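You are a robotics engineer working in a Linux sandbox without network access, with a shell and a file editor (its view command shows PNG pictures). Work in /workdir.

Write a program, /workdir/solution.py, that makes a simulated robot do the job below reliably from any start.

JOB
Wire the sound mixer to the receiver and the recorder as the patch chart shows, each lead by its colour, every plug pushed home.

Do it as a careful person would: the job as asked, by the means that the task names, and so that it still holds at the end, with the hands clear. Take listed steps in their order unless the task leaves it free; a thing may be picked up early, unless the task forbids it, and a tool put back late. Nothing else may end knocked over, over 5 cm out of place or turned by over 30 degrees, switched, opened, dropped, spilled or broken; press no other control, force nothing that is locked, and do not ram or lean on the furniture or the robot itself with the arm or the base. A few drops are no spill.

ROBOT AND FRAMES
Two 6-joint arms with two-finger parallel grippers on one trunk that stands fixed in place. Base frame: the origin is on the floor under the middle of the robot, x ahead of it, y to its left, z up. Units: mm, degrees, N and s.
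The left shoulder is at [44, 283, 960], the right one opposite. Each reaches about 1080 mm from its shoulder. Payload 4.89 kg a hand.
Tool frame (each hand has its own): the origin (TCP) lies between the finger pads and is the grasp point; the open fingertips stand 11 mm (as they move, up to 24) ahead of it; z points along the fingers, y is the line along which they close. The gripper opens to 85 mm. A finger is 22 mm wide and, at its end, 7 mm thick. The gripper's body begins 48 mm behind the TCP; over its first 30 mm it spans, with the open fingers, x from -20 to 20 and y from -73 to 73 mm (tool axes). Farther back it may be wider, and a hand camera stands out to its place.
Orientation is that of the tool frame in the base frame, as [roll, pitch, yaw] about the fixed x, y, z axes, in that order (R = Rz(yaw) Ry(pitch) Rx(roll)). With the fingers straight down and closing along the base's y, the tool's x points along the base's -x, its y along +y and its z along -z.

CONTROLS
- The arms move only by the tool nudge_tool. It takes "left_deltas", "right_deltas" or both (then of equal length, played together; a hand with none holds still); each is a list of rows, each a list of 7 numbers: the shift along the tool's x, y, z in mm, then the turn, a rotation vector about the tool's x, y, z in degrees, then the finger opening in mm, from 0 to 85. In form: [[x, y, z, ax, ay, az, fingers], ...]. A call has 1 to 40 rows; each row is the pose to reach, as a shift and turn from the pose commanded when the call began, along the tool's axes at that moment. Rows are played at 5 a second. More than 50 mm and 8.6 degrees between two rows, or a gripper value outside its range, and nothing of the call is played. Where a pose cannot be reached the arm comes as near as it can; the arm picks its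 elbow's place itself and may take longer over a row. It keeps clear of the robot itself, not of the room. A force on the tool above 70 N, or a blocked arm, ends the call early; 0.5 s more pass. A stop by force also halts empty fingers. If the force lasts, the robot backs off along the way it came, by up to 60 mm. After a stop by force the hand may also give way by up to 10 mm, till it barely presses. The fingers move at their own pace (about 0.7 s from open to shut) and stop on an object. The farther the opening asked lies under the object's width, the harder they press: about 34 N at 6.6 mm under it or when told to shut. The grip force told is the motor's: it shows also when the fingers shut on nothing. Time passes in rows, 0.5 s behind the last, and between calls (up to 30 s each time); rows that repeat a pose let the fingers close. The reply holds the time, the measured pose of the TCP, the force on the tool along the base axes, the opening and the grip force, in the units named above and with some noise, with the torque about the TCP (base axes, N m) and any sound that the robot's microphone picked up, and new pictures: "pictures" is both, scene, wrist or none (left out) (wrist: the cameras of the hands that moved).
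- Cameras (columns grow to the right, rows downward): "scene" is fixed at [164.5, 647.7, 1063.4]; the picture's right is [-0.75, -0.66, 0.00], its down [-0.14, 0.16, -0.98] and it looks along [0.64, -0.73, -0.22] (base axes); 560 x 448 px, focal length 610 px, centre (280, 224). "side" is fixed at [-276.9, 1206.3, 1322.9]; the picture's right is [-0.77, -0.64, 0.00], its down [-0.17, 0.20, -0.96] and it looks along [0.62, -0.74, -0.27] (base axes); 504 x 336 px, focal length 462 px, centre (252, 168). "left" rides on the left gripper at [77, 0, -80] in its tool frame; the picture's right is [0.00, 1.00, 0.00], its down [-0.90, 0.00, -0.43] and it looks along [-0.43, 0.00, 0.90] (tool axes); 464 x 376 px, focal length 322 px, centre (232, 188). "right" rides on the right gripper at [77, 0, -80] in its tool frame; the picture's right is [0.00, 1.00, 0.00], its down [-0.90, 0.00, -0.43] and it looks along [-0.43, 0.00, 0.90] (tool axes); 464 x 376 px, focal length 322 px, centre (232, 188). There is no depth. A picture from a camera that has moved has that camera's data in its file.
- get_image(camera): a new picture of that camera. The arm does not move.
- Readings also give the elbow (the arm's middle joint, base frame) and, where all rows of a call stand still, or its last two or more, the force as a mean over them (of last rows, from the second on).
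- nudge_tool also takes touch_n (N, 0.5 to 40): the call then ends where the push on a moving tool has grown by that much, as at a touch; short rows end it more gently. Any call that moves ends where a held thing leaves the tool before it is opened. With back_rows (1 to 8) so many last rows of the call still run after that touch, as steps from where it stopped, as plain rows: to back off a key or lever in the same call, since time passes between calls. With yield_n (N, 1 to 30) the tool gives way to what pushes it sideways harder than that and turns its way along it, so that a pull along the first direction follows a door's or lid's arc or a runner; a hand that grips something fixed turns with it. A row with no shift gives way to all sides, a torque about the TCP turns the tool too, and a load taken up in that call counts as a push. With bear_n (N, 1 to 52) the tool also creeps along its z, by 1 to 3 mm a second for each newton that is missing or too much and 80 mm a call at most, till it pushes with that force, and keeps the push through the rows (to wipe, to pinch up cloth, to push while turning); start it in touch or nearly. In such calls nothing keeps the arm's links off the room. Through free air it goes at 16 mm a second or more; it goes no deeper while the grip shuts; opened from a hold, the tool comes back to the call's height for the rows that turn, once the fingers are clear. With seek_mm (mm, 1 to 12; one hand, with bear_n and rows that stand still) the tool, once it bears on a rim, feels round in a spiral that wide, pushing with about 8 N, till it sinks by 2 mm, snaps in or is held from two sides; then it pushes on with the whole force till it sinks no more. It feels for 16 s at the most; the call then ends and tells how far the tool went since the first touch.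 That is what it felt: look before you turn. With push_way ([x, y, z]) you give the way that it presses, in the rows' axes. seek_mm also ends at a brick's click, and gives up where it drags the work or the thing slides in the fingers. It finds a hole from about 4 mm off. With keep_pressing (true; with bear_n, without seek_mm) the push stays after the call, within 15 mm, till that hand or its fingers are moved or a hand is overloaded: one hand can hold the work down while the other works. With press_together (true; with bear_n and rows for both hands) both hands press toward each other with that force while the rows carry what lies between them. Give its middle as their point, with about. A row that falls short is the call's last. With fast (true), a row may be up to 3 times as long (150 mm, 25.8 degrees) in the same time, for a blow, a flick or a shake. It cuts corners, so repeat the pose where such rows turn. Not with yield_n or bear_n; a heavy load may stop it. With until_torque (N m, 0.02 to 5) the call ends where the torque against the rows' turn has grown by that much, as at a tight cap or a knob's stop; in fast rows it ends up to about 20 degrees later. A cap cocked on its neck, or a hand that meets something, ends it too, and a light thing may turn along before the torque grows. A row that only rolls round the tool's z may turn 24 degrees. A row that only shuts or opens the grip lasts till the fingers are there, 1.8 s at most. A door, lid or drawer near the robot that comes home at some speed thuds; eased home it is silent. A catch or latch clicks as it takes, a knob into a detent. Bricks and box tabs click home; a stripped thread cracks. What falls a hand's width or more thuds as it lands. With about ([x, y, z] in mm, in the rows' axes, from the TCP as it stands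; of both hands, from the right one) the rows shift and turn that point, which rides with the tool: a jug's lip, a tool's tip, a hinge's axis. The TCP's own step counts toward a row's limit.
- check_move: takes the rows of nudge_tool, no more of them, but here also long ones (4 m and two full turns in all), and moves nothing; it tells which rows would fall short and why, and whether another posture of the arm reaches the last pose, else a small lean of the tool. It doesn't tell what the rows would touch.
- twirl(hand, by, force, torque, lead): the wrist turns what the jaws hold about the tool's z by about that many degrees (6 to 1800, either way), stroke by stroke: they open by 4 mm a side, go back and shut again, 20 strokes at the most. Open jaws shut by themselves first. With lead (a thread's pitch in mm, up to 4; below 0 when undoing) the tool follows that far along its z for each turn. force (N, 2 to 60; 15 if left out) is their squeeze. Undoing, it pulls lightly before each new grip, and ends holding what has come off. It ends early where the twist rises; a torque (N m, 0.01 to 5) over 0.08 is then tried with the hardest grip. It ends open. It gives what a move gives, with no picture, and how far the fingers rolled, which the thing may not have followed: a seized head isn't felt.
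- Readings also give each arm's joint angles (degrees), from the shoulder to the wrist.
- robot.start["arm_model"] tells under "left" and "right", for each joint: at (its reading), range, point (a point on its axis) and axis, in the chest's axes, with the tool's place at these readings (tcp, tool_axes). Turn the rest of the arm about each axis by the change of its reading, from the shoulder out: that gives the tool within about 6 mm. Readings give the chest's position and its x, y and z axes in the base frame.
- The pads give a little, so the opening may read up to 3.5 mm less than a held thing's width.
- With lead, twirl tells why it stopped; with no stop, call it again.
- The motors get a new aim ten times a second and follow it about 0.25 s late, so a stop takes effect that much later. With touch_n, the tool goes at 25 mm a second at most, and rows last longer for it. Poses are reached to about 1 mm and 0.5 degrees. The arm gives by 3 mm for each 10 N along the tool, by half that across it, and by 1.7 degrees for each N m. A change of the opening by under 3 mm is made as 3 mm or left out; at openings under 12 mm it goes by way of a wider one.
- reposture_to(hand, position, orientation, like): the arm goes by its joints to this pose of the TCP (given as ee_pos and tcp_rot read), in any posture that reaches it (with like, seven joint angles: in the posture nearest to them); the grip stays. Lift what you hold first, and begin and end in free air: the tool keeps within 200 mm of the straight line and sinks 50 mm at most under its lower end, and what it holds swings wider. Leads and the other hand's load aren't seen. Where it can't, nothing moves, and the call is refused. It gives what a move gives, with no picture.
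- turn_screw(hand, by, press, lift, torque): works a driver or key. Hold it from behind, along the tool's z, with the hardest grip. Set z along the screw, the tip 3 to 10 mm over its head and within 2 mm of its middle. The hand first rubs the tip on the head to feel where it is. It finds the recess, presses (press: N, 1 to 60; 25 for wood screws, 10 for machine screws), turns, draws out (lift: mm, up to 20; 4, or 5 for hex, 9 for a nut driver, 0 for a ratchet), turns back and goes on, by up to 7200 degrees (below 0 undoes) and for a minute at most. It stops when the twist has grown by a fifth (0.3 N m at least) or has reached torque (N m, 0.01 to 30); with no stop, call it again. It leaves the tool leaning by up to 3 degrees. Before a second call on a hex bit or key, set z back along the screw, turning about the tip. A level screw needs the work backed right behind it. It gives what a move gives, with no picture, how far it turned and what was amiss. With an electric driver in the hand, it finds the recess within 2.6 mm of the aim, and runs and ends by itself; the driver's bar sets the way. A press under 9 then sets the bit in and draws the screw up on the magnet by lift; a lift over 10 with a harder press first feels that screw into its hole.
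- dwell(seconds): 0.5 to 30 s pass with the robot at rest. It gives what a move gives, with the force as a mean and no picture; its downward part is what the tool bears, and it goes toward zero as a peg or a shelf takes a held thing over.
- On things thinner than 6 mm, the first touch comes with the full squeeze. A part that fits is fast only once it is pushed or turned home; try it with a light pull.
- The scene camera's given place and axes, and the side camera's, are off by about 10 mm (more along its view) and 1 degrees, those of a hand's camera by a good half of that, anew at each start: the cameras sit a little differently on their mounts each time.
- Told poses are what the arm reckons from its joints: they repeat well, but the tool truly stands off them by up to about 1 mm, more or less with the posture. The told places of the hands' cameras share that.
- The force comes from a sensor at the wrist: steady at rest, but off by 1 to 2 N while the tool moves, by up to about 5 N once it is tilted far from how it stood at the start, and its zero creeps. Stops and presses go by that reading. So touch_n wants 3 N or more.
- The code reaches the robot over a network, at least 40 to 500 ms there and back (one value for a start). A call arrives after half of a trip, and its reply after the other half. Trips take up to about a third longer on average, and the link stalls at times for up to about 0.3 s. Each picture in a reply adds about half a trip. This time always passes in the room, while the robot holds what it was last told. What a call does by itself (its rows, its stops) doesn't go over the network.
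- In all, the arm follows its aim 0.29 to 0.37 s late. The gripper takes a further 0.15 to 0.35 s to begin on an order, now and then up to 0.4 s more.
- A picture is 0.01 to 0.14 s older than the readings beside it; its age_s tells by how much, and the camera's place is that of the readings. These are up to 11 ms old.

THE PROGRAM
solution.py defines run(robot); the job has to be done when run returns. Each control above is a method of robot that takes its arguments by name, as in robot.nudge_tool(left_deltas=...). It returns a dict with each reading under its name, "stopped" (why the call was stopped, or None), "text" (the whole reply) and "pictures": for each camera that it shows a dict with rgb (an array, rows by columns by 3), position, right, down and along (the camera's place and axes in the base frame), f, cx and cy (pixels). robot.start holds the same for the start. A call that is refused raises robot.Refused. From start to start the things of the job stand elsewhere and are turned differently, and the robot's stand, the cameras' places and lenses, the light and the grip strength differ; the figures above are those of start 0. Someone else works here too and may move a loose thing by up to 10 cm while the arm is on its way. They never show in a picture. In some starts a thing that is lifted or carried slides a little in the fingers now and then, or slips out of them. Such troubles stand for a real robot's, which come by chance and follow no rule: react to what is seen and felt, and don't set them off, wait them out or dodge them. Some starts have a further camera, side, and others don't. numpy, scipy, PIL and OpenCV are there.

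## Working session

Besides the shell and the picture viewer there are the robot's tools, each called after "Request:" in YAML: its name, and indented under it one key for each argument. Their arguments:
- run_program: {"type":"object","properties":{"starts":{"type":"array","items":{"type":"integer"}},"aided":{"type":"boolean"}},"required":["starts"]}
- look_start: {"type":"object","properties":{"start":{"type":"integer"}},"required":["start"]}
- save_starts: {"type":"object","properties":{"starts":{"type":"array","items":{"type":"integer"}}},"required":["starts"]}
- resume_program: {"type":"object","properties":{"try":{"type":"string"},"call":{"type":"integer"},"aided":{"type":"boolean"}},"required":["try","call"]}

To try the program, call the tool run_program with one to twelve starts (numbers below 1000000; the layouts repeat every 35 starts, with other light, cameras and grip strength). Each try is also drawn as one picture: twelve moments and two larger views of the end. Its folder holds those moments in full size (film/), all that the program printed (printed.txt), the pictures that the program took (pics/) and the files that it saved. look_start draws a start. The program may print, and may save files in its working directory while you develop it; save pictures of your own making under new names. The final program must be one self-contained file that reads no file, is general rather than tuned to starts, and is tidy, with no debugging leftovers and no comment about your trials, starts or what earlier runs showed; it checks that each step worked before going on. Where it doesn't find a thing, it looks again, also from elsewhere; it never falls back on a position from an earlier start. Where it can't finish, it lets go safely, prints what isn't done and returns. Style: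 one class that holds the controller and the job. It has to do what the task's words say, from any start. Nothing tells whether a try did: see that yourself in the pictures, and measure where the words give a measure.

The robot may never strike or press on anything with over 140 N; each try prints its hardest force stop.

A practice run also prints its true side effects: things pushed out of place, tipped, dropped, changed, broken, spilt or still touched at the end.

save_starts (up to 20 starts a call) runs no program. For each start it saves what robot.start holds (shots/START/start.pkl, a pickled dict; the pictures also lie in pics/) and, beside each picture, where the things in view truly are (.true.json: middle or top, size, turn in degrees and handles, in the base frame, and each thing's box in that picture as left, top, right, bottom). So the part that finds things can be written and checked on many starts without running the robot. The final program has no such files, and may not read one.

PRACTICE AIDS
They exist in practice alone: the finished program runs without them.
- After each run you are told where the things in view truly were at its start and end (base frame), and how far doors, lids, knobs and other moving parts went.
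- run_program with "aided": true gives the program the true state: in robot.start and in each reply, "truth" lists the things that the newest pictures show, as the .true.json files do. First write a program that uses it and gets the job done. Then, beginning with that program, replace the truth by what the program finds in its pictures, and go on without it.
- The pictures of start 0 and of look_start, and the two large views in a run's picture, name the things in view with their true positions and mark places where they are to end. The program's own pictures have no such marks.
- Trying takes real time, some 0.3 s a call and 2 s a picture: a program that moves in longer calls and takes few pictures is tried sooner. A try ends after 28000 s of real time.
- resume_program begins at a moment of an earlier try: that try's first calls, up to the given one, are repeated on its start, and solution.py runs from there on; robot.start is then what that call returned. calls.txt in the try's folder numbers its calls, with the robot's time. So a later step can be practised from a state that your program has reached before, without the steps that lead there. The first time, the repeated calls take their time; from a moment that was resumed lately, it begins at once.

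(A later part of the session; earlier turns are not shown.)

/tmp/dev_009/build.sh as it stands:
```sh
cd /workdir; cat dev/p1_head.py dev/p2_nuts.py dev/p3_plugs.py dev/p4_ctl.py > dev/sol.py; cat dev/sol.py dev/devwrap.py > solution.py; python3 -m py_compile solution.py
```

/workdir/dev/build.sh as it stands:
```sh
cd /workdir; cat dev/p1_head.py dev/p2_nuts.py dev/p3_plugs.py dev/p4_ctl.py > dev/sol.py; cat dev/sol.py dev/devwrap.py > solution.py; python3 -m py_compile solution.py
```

```bash
cd /workdir && ls dev runs | head -80 && wc -l dev/p*.py && bash dev/build.sh && wc -l solution.py
```

```text
dev:
X.pkl
base.py
build.sh
devwrap.py
e1.py
e2.py
e3.py
e4.py
ev.pkl
ev.py
g1.py
g2.py
g3.py
g4.py
g5.py
lay.py
lg.py
lg.sh
m_left_0.png
m_left_12.png
m_left_24.png
m_right_0.png
m_right_12.png
m_right_24.png
m_scene_0.png
m_scene_12.png
m_scene_24.png
mont.py
o.png
p1_head.py
p2_nuts.py
p3_plugs.py
p4_ctl.py
pv.py
sheet.py
sol.py
t1.py
t2.py
t3.py
t4.py
t5.py
t6.py
t_plugs.py
t_vis.py
x1.py

runs:
003_start0
004_start0
004_start3
004_start9
005_start0
006_start0
007_start0
007_start2
008_start1
008_start13
008_start2
008_start3
008_start4
008_start5
009_start1
009_start14
009_start16
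009_start26
009_start4
009_start5
009_start6
009_start8
010_start1
010_start14
010_start16
010_start22
010_start26
010_start8
011_start22
  165 dev/p1_head.py
  114 dev/p2_nuts.py
  176 dev/p3_plugs.py
  875 dev/p4_ctl.py
   18 dev/pv.py
 1348 total
1366 solution.py
```

View /workdir/runs/011_start22/watch.png

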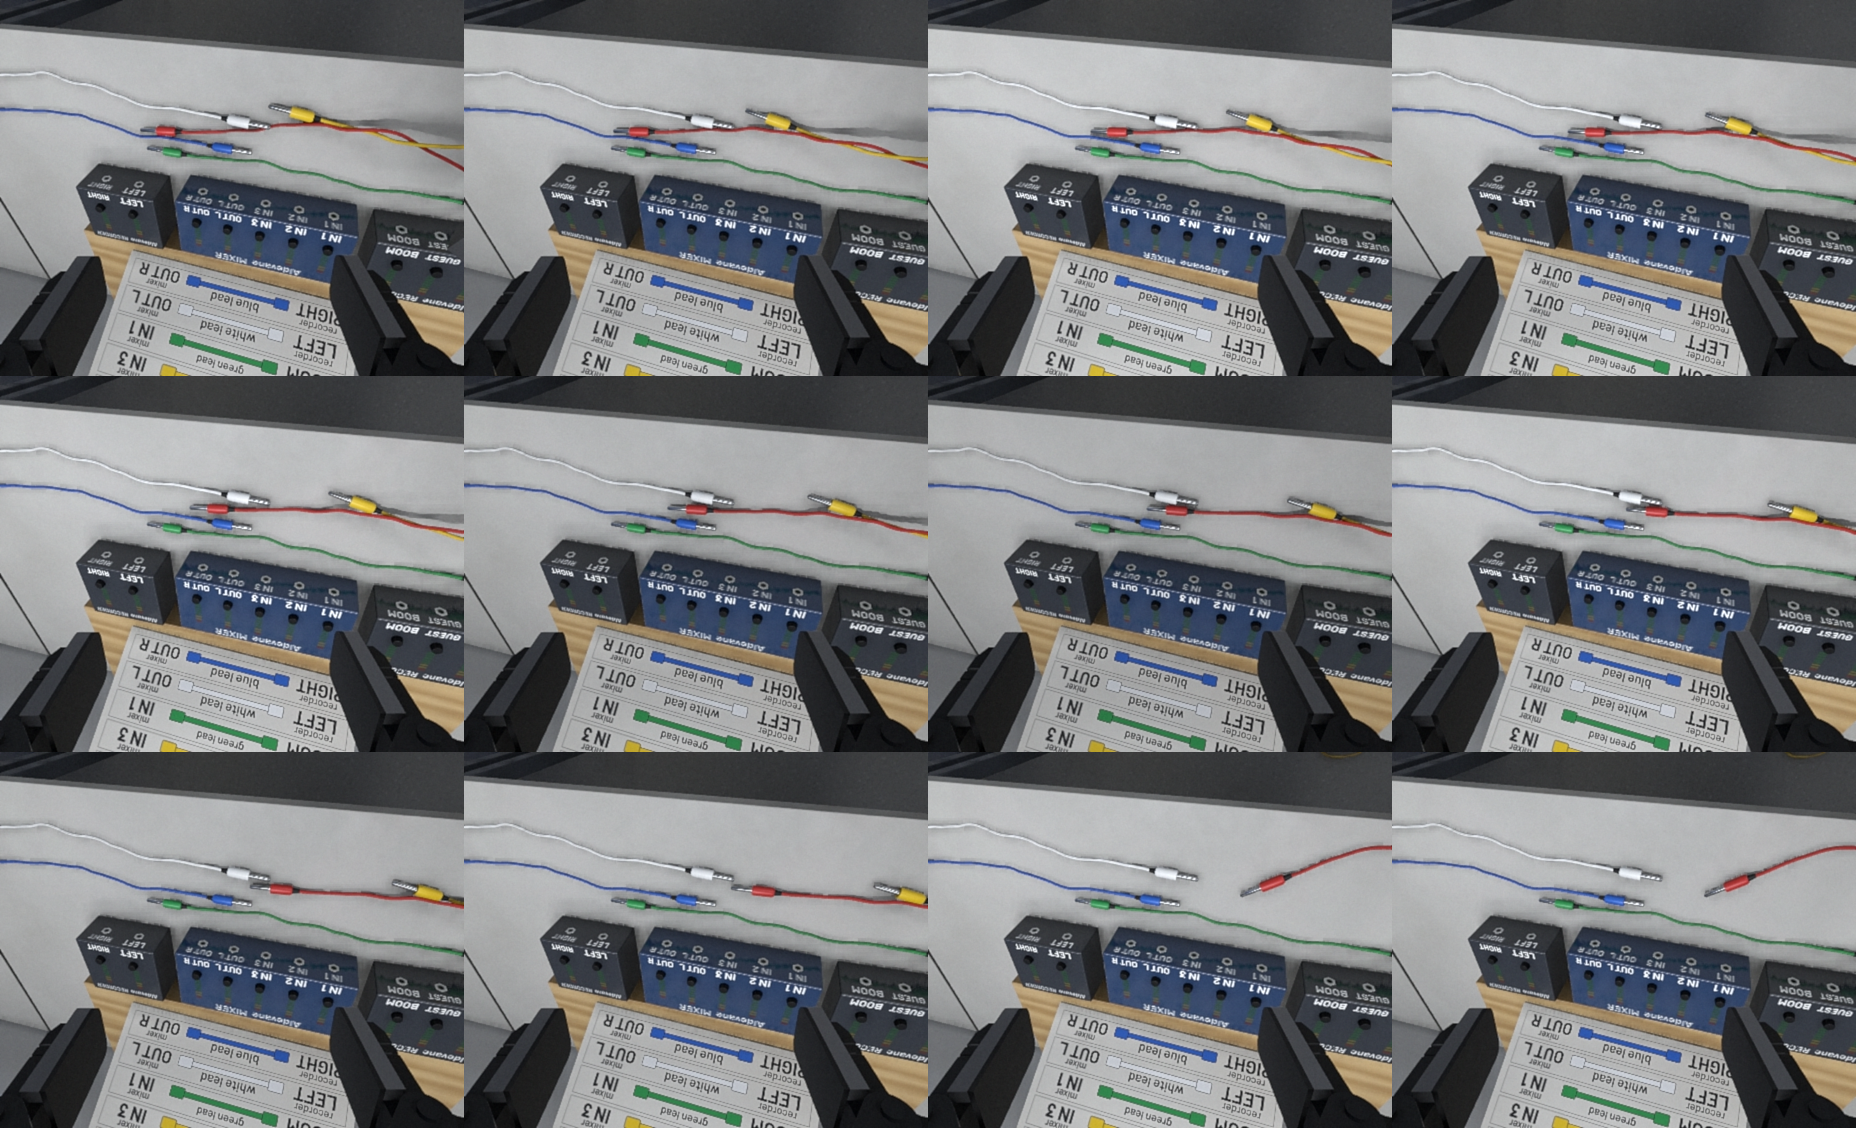

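```bash
cd /workdir && cat dev/p1_head.py dev/p2_nuts.py dev/p3_plugs.py
```

```text
"""Wires the sound mixer to the receiver and the recorder as the patch chart shows.

Units are mm, degrees and N. A hand's pose is [x, y, z, yaw, roll, tilt]: at zero angles the
fingers point down and a held plug points along +x; roll turns the hand about that plug and
tilt leans it back toward the cord. A plug's place is [x, y, z, yaw] of its barrel's middle.
A box's place is [x, y, yaw] of the middle of its front, yaw pointing into the box.
"""
from itertools import product
from types import SimpleNamespace

import cv2
import numpy as np
from scipy import ndimage
from scipy.optimize import least_squares
from scipy.spatial.transform import Rotation

# The patch chart: each lead's colour, with its socket on the mixer and its other socket.
CHART = {
    'red': (('mixer', 'IN 2'), ('receiver', 'HOST')),
    'yellow': (('mixer', 'IN 3'), ('receiver', 'GUEST')),
    'green': (('mixer', 'IN 1'), ('receiver', 'BOOM')),
    'white': (('mixer', 'OUT L'), ('recorder', 'LEFT')),
    'blue': (('mixer', 'OUT R'), ('recorder', 'RIGHT')),
}
# How far each socket lies to the left of the middle of its box.
SOCKETS = {
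    'mixer': {'IN 1': 100, 'IN 2': 50, 'IN 3': 0, 'OUT L': -50, 'OUT R': -100},
    'receiver': {'HOST': 50, 'GUEST': 0, 'BOOM': -50},
    'recorder': {'LEFT': 30, 'RIGHT': -30},
}
BOX_WIDTH = {'mixer': 270, 'receiver': 170, 'recorder': 140}
BOX_DEPTH, BOX_HEIGHT, SOCKET_HEIGHT = 120, 70, 40
KNOB_DEPTH, KNOB_RADIUS, KNOB_HEIGHT = 36, 8, 81
USUAL_TABLE_Z = 740.0

# A plug, along its axis from the barrel's middle: black boot, coloured barrel, bare pin.
BOOT_END, BARREL_END, PIN_END = -25.0, 15.0, 45.0
BARREL_RADIUS, PIN_RADIUS, CORD_LENGTH = 6.7, 3.0, 400.0
HUES = {'red': 0, 'yellow': 52, 'green': 135, 'blue': 220}

FINGERTIP = 24.2
UP = np.array([0.0, 0.0, 1.0])
HANDS = ('left', 'right')
# Changes of [yaw, roll, tilt] that may bring a view within reach, the slightest first.
VIEW_CHANGES = sorted(product((0, 25, -25, 50, -50, 90, -90, 135, -135, 180), (0, 10, -10, 20, -20, 30, -30), (0, 10, 20, 30, 40)),
                      key=lambda change: np.abs(change) @ [0.4, 1.0, 0.8])


# ---------------------------------------------------------------------------- geometry

def heading(yaw):
    """The level unit vector(s) at this yaw."""
    yaw = np.radians(yaw)
    return np.stack([np.cos(yaw), np.sin(yaw), np.zeros_like(yaw)], -1)


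def bearing(vector):
    return np.degrees(np.arctan2(vector[..., 1], vector[..., 0]))


def wrap(angle):
    return (angle + 180.0) % 360.0 - 180.0


def unit(vector):
    return vector / np.linalg.norm(vector, axis=-1, keepdims=True)


def ramp(value, low, high):
    return np.clip((value - low) / (high - low), 0.0, 1.0)


def tool_axes(angles):
    """The tool's axes, as columns, for [yaw, roll, tilt]."""
    yaw, roll, tilt = angles
    return Rotation.from_euler('ZXY', [yaw, roll, 180.0 - tilt], degrees=True).as_matrix()


def climb(score, start, steps, shrink=(1, 0.5, 0.25, 0.12)):
    """A pattern search for the best of score(), which rates many rows of parameters at once."""
    moves = np.stack(np.meshgrid(*[(0, -s, s) if s else (0,) for s in steps]), -1).reshape(-1, len(steps))
    best = np.array(start, float)
    for scale in shrink:
        for _ in range(8):
            trials = best + scale * moves
            scores = score(trials)
            best = trials[scores.argmax()]
            if scores.argmax() == 0:
                break
    return best, float(scores.max())


# ---------------------------------------------------------------------------- pictures

def make_view(picture, mount=np.zeros(6)):
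    """A picture with its camera's pose, corrected by the mounting error [shift, turn]."""
    left, _, right = np.linalg.svd(np.array([picture['right'], picture['down'], picture['along']]).T)
    axes = left @ right
    return SimpleNamespace(
        rgb=picture['rgb'], f=picture['f'], centre=np.array([picture['cx'], picture['cy']]),
        eye=picture['position'] + axes @ mount[:3],
        axes=axes @ Rotation.from_rotvec(mount[3:], degrees=True).as_matrix())


def project(view, points):
    local = (points - view.eye) @ view.axes
    return local[..., :2] / np.maximum(local[..., 2:], 1.0) * view.f + view.centre


def on_level(view, pixels, z):
    """Where the rays through these pixels meet the level z."""
    flat = (pixels - view.centre) / view.f
    rays = np.concatenate([flat, np.ones_like(flat[..., :1])], -1) @ view.axes.T
    return view.eye + rays * (z - view.eye[2]) / np.minimum(rays[..., 2:], -0.05)


def in_picture(view, points, margin=0):
    pixels = project(view, points)
    return np.all((pixels >= margin) & (pixels < np.array(view.rgb.shape[1::-1]) - margin), axis=-1)


def in_sight(view, points):
    """True for points that a hand's camera shows and that its open fingers do not hide."""
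    flat = (project(view, points) - view.centre) / view.f
    return in_picture(view, points) & ((np.abs(flat[..., 0]) < 0.32) | (flat[..., 1] < 0.13))


def sample(view, image, points):
    """The image's values where a 2-D array of points shows; zero outside the picture."""
    pixels = project(view, points).astype(np.float32)
    return cv2.remap(image, pixels[..., 0], pixels[..., 1], cv2.INTER_LINEAR)


def peaks(image, size, least):
    """Pixels (column, row) of the image's local maxima, the highest first."""
    rows, columns = np.nonzero((image == ndimage.maximum_filter(image, size)) & (image > least))
    return np.stack([columns, rows], -1)[np.argsort(-image[rows, columns])].astype(float)


def correlation(values, pattern):
    values = values - values.mean(-1, keepdims=True)
    return values @ unit(pattern - pattern.mean()) / (np.linalg.norm(values, axis=-1) + 20.0)


def grey(view):
    return view.rgb.astype(np.float32).mean(2)


def balanced_hsv(view):
    """Hue, saturation and value, after making the pale surroundings neutral."""
    rgb = view.rgb.astype(np.float32) + 1.0
    top, bottom = rgb.max(2), rgb.min(2)
    pale = (bottom > 0.65 * top) & (top > np.percentile(top, 50))
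    if pale.sum() > 500:
        cast = np.median(rgb[pale] / top[pale][:, None], axis=0)
        rgb = (rgb / cast).astype(np.float32)
    return cv2.split(cv2.cvtColor(rgb, cv2.COLOR_RGB2HSV))


def colour_maps(view):
    """For each of the four bright lead colours, how well each pixel shows it (0 to 1)."""
    hue, saturation, value = balanced_hsv(view)
    vivid = ramp(saturation, 0.25, 0.55) * ramp(value, 25, 50)
    return {colour: (vivid * ramp(np.abs(wrap(hue - middle)), *((15, 8) if colour == 'yellow' else (35, 20)))
                     ).astype(np.float32) for colour, middle in HUES.items()}


# ---------------------------------------------------------------------------- sockets

def nut_pattern():
    """Points on a box's front round a socket (left, up) and how bright its hex nut makes them."""
    left, up = np.mgrid[-12:12.1:0.8, -12:12.1:0.8].reshape(2, -1)
    near = np.hypot(left, up) < 12.5
    left, up = left[near], up[near]
    flats = np.abs(heading(np.array([0.0, 60.0, 120.0]))[:, :2] @ [left, up]).max(0)
    return left, up, ramp(flats, 8.0, 6.8) * ramp(np.hypot(left, up), 3.1, 4.3)


NUT_LEFT, NUT_UP, NUT_SHADE = nut_pattern()


def find_nuts(view, yaw, z):
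    """The sockets' nuts in a picture: pixel, point at the height z, match and blueness of each."""
    image = grey(view)
    spread = NUT_LEFT[:, None] * heading(yaw + 90.0) + NUT_UP[:, None] * UP

    def match(pixels):
        return correlation(sample(view, image, on_level(view, pixels, z)[:, None] + spread), NUT_SHADE)

    holes = np.vstack([peaks(cv2.GaussianBlur(image, (0, 0), 2.2 * size) - cv2.GaussianBlur(image, (0, 0), size),
                             3, 1.5) for size in (1.2, 2.2)])
    nuts = []
    for hole in holes[match(holes) > 0.4] if len(holes) else []:
        pixel, quality = climb(match, hole, (1, 1))
        point = on_level(view, pixel, z)
        if quality > 0.72 and all(np.linalg.norm(point - nut.point) > 8 for nut in nuts):
            red, _, blue = np.median(sample(view, view.rgb, (point + 1.5 * spread)[None])[0], axis=0)
            nuts.append(SimpleNamespace(pixel=pixel, point=point, quality=quality, blue=(blue + 2) / (red + 2)))
    return nuts


def socket_points(name, place, z):
    """The box's socket mouths from left to right."""
    return np.array([*place[:2], z]) + np.outer(list(SOCKETS[name].values()), heading(place[2] + 90.0))


def match_row(nuts, name, yaw):
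    """The box's place and {socket's index: nut}, if its row of sockets is among the nuts."""
    nuts = [nut for nut in nuts if (nut.blue > 1.1 if name == 'mixer' else nut.blue < 1.3)]
    span = np.ptp(list(SOCKETS[name].values()))
    best, best_total = None, 0.0
    for first in nuts:
        for last in nuts:
            across = first.point - last.point
            if abs(np.linalg.norm(across) - span) > 0.07 * span + 2 or abs(wrap(bearing(across) - 90 - yaw)) > 30:
                continue
            row = {}
            for index, point in enumerate(np.linspace(first.point, last.point, len(SOCKETS[name]))):
                row.update({index: nut for nut in nuts if np.linalg.norm(nut.point - point) < 5})
            total = sum(nut.quality for nut in row.values())
            if len(row) >= 0.75 * len(SOCKETS[name]) and total > best_total:
                middle = (first.point + last.point) / 2
                best, best_total = (np.array([*middle[:2], wrap(bearing(across) - 90)]), row), total
    return best


def ink(view):
    """The picture's thin bright strokes: lettering, without the shading behind it."""
    return cv2.morphologyEx(grey(view), cv2.MORPH_TOPHAT, np.ones((9, 9), np.uint8))


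def label_band(name, places, z, extra=0):
    """For each place, a grid (up, left) of points over the lettering above the box's sockets."""
    half = BOX_WIDTH[name] // 2 - 10 + extra
    up, left = np.mgrid[11:28:1.5, -half:half + 1:1.0]
    middles = np.c_[places[:, :2], np.full(len(places), z)]
    return middles[:, None, None] + left[..., None] * heading(places[:, 2] + 90.0)[:, None, None] + up[..., None] * UP


def locate_box(view, name, label, empty, near, z, reach):
    """The place within reach of near where the box's lettering and its empty sockets fit best, and the match."""
    image, shade = ink(view), grey(view)

    def match(places):
        return correlation(sample(view, image, label_band(name, places, z).reshape(len(places), -1, 3)), label.ravel())

    def fine_match(places):
        middles, lefts = np.c_[places[:, :2], np.full(len(places), z)], heading(places[:, 2] + 90.0)
        nuts = [middles[:, None] + (left + NUT_LEFT)[:, None] * lefts[:, None] + NUT_UP[:, None] * UP for left in empty]
        return match(places) + sum(np.maximum(correlation(sample(view, shade, nut), NUT_SHADE), 0) ** 4 for nut in nuts)

    start, best = near, -1.0
    for turn in np.arange(-(reach // 20), reach // 20 + 1) * 4.0:
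        for depth in np.arange(-reach, reach + 1, 4.0):
            place = near + [*(depth * heading(near[2] + turn))[:2], turn]
            band = sample(view, image, label_band(name, place[None], z, reach)[0])
            scores = cv2.matchTemplate(band + np.float32(0.01) * (np.arange(band.shape[1]) % 2).astype(np.float32), label, cv2.TM_CCOEFF_NORMED)[0]
            if scores.max() > best:
                start, best = place + [*((scores.argmax() - reach) * heading(place[2] + 90.0))[:2], 0], scores.max()
    place, quality = climb(match, start, (1.5, 1.5, 1.2))
    return climb(fine_match, place, (1.0, 1.0, 0.8))[0], quality


def lead_stretch(view, z):
    """The middle, the yaw across and the length of the longest red, green or yellow streak at the level z."""
    x, y = np.mgrid[100:1200:3.0, -1000:1000:3.0]
    grid = np.stack([x, y, np.full_like(x, z)], -1)
    maps = colour_maps(view)
    best = None, None, 0.0
    for colour in ('red', 'green', 'yellow'):
        streaks, count = ndimage.label(ndimage.binary_dilation(sample(view, maps[colour], grid) > 0.3, iterations=4))
        for index in range(1, count + 1):
            points = grid[streaks == index]
            spread, axes = np.linalg.eigh(np.cov(points[:, :2].T))
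            length, width = np.sqrt(12 * spread[::-1])
            if width < 0.25 * length and best[2] < length < 1.8 * CORD_LENGTH:
                middle = points.mean(0)
                best = middle, bearing(axes[:, 0] * np.sign(axes[:, 0] @ middle[:2])), length
    return best


# ---------------------------------------------------------------------------- plugs

def plug_pattern():
    """Named sets of points on and round a plug's outline: [along, across, bulge].

    Seen aslant, a round end bulges along the axis; the third number tells how far and which way.
    The points alternate between the plug's two sides.
    """
    def strip(along, across, bulge=0.0):
        return [(s, side * t, bulge) for s in along for t in across for side in (-1, 1)]

    barrel, pin = np.arange(-10.0, 13.0, 3.0), np.arange(24.0, 42.0, 2.5)
    return {name: np.array(points) for name, points in {
        'barrel': strip(barrel, (2.0,)) + strip((-12.0,), (1.0, 3.0)),
        'barrel_rim': strip(barrel, (5.5,)),
        'beside_barrel': strip(barrel, (8.0,)),
        'barrel_front': strip((13.8,), (1.0, 2.0, 3.0, 4.0), 6.0),
        'past_barrel': strip((16.2,), (1.0, 2.0, 3.0, 4.0), 6.0),
        'boot': strip((-23.8, -22.5, -21.0), (0.5, 1.5)) + strip((-19.0, -17.0), (1.0, 2.5), -2.0),
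        'beside_boot': strip((-24.0, -22.0, -20.0), (5.0,), -3.0),
        'past_boot': strip((-26.3, -28.0), (0.4, 1.0), -2.0),
        'behind': strip((-32.0, -36.0, -40.0), (4.5,)),
        'pin_rim': strip(pin, (2.2,)),
        'beside_pin': strip(pin, (4.5,)),
        'tip': strip((43.7,), (0.4, 1.2), 1.0),
        'past_tip': strip((46.5,), (0.4, 1.2), 1.0),
    }.items()}


PLUG_PARTS = plug_pattern()
PLUG_POINTS = np.vstack(list(PLUG_PARTS.values()))
PLUG_SPLITS = np.cumsum([len(points) for points in PLUG_PARTS.values()])[:-1]


def plug_layers(view, scale):
    """The maps that plugs and cords are told by, for a picture with that many pixels to the mm."""
    def disc(radius):
        return cv2.getStructuringElement(cv2.MORPH_ELLIPSE, (2 * int(np.clip(radius * scale, 2, 30)) + 1,) * 2)

    layers = colour_maps(view)
    value = cv2.GaussianBlur(view.rgb.max(2).astype(np.float32), (0, 0), 0.6) + 4.0
    around = cv2.morphologyEx(value, cv2.MORPH_CLOSE, disc(9))
    ridges = value / cv2.morphologyEx(value, cv2.MORPH_OPEN, disc(4))
    coloured = np.max(list(layers.values()), axis=0)
    pale = (1 - coloured) * ramp(value / np.percentile(value, 80), 0.3, 0.5)
    layers.update(white=ramp(value / around, 0.5, 0.85) * pale, coloured=coloured, light=np.log(value),
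                  black=ramp(value / around, 0.6, 0.25) * (1 - coloured),
                  white_cord=ramp(ridges, 1.04, 1.14) * ramp(balanced_hsv(view)[1], 0.25, 0.12) * pale,
                  chroma=np.log(np.ptp(cv2.GaussianBlur(view.rgb, (0, 0), 0.6), axis=2) + 10.0))
    return {name: layer.astype(np.float32) for name, layer in layers.items()}


def plug_cues(view, layers, colour, middles, ways):
    """How well each part of plugs with these middles and axes shows in the picture (about 0 to 1)."""
    rays = unit(middles - view.eye)
    across = unit(np.cross(ways, rays))
    slant = np.abs(np.sum(ways * rays, -1))
    slant = np.minimum(slant / np.sqrt(1 - slant ** 2), 1.5)
    along = PLUG_POINTS[:, 0] + PLUG_POINTS[:, 2] * slant[:, None]
    points = middles[:, None] + along[..., None] * ways[:, None] + PLUG_POINTS[:, 1, None] * across[:, None]
    seen = {name: dict(zip(PLUG_PARTS, np.split(sample(view, layers[name], points), PLUG_SPLITS, axis=1)))
            for name in (colour, 'light', 'chroma', 'coloured')}

    def step(layer, high, low, full):
        return np.tanh((seen[layer][high] - seen[layer][low]) / full)

    def both_sides(values):
        return np.sqrt(np.maximum(values.reshape(len(values), -1, 2).mean(1), 0.03).prod(1))

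    def over_boot(part):
        return np.tanh((seen['light'][part] - seen['light']['boot'].mean(1, keepdims=True)) / 0.9)

    rim = step('light', 'beside_pin', 'pin_rim', 0.3)
    cues = SimpleNamespace(
        barrel=seen[colour]['barrel'].mean(1),
        boot=both_sides(over_boot('beside_boot')),
        tail=over_boot('past_boot').mean(1),
        pin=np.maximum(both_sides(rim), both_sides(-rim)) * (1 - seen['coloured']['pin_rim'].mean(1)) ** 0.5,
        tip=np.abs(step('light', 'past_tip', 'tip', 0.3).mean(1)))
    if colour == 'white':
        cues.sides = both_sides(np.abs(step('light', 'barrel_rim', 'beside_barrel', 0.12)))
        cues.front = step('light', 'barrel_front', 'past_barrel', 0.25).mean(1)
        cues.barrel = cues.barrel * (1.03 - both_sides(seen['coloured']['behind']))
    else:
        cues.sides = both_sides(step('chroma', 'barrel_rim', 'beside_barrel', 0.7))
        cues.front = step('chroma', 'barrel_front', 'past_barrel', 0.7).mean(1)
        cues.reversed = np.maximum(seen[colour]['pin_rim'].mean(1) - seen[colour]['past_boot'].mean(1), 0.0)
    return cues


def lying_match(view, layers, colour, middles, ways):
    """How well whole plugs with these middles and axes fit the picture (about 0 to 1)."""
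    cues = plug_cues(view, layers, colour, middles, ways)
    boot = np.maximum(0.6 * cues.boot + 0.4 * cues.tail, 0.0)
    pin = 0.75 * cues.pin + 0.25 * cues.tip
    outline = np.maximum(0.65 * cues.sides + 0.35 * cues.front, 0.0)
    if colour == 'white':
        return cues.barrel * boot ** 0.5 * (0.7 * outline + 0.3 * pin)
    return (0.5 + 0.5 * cues.barrel) * (0.55 * outline + 0.25 * boot + 0.2 * pin) - 0.2 * cues.reversed


def find_plugs(view, z, colours, where):
    """Plugs of these colours with their axes level at z, among the points that where() allows."""
    scale = view.f / np.linalg.norm(on_level(view, view.centre, z) - view.eye)
    layers = plug_layers(view, scale)
    turns = np.arange(0.0, 360.0, 10.0)
    found = []
    for colour in colours:
        def match(places):
            return lying_match(view, layers, colour, places[:, :3], heading(places[:, 3]))

        if colour == 'white':
            marks, offset = cv2.GaussianBlur(layers['black'], (0, 0), 2 * scale), 20.0
        else:
            strength = layers[colour] * np.exp(layers['chroma'])
            marks, offset = cv2.GaussianBlur(strength, (0, 0), 5 * scale) / 60.0, 0.0
        seeds = on_level(view, peaks(marks, 2 * int(5 * scale) + 1, 0.3), z)
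        for seed in seeds[where(seeds) & in_sight(view, seeds)][:40]:
            places = np.vstack([np.c_[seed + (offset + slide) * heading(turns), turns] for slide in (-5, 0, 5)])
            scores = match(places)
            first = places[scores.argmax()]
            others = np.abs(wrap(places[:, 3] - first[3])) > 25
            for start in (first, places[others][scores[others].argmax()], first + [0, 0, 0, 180]) if scores.max() > 0.2 else []:
                place, quality = climb(match, start, (1.6, 1.6, 0, 4))
                axis = place[:3] + np.outer([BOOT_END, -35, 0, PIN_END], heading(place[3]))
                if quality > 0.35:
                    found.append(SimpleNamespace(colour=colour, place=np.r_[place[:3], wrap(place[3])], quality=quality,
                                                 boot=axis[0], whole=in_sight(view, axis).all()))
    plugs = []
    for plug in sorted(found, key=lambda plug: (plug.colour == 'white', -plug.quality)):
        if all(np.linalg.norm(plug.boot - other.boot) > 9 and np.linalg.norm(plug.place[:2] - other.place[:2])
               > (18 if plug.colour == other.colour else 9) for other in plugs):
            plugs.append(plug)
    return sorted((plug for plug in plugs if plug.whole), key=lambda plug: -plug.quality), layers


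def surroundings(view, layers, plug, plugs):
    """What else lies on and beside a plug: a grid of [along, across] in mm, with cords as 1 and plugs as 10."""
    along, across = np.mgrid[-70:70.1, -25:25.1]
    place = plug.place
    points = place[:3] + along[..., None] * heading(place[3]) + across[..., None] * heading(place[3] + 90.0)
    cords = {colour: sample(view, layers[colour], points) for colour in HUES}
    cords['white'] = sample(view, layers['white_cord'], points)
    own = np.abs(across) < np.where(np.abs(along + 2) < 20, BARREL_RADIUS + 2, PIN_RADIUS + 2)
    cords[plug.colour] *= ~own
    cords['white'] *= ~own | (np.abs(along) < 12)
    things = np.max(list(cords.values()), axis=0)
    for other in plugs:
        if other is not plug:
            local = (points - other.place[:3]) @ heading(other.place[3] + np.array([0.0, 90.0])).T
            radius = np.where(local[..., 0] < BARREL_END, BARREL_RADIUS, PIN_RADIUS)
            things[(local[..., 0] > BOOT_END + 5) & (local[..., 0] < PIN_END) & (np.abs(local[..., 1]) < radius)] = 10.0
    return SimpleNamespace(along=along, across=np.abs(across), things=things)


def clutter(around, entry, width):
    """How much lies in a strip of this half-width about the plug's axis, a finger wide at this spot along it."""
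    return around.things[(np.abs(around.along - entry) < 13) & (around.across < width)].sum()


def boot_slide(view, middle, way, reach):
    """How far along its axis a plug lies ahead of where it is thought to be, by its black boot; None if unseen."""
    along = np.arange(-29.0, -11.9, 0.25)
    radius = np.interp(along, [-25.1, -25, -15, -12], [2.3, 2.7, 4.5, BARREL_RADIUS])
    pattern = ramp(np.abs(along + 20.6), 4.3, 5.3)
    across = unit(np.cross(way, view.eye - middle))
    slides, asides = np.mgrid[-reach:reach + 0.1:0.2, -2:2.1:1.0].reshape(2, -1)
    ridge = middle + along[:, None] * way + radius[:, None] * np.cross(across, way)
    light = sample(view, np.log(view.rgb.max(2) + np.float32(4)),
                   ridge + (slides[:, None] * way + asides[:, None] * across)[:, None])
    scores = correlation(100 * light, pattern)
    best = scores.argmax()
    contrast = light[best, pattern == 1].mean() - light[best, pattern == 0].mean()
    return float(slides[best]) if scores[best] > 0.72 and contrast > 0.25 and abs(slides[best]) < reach - 0.3 else None
```

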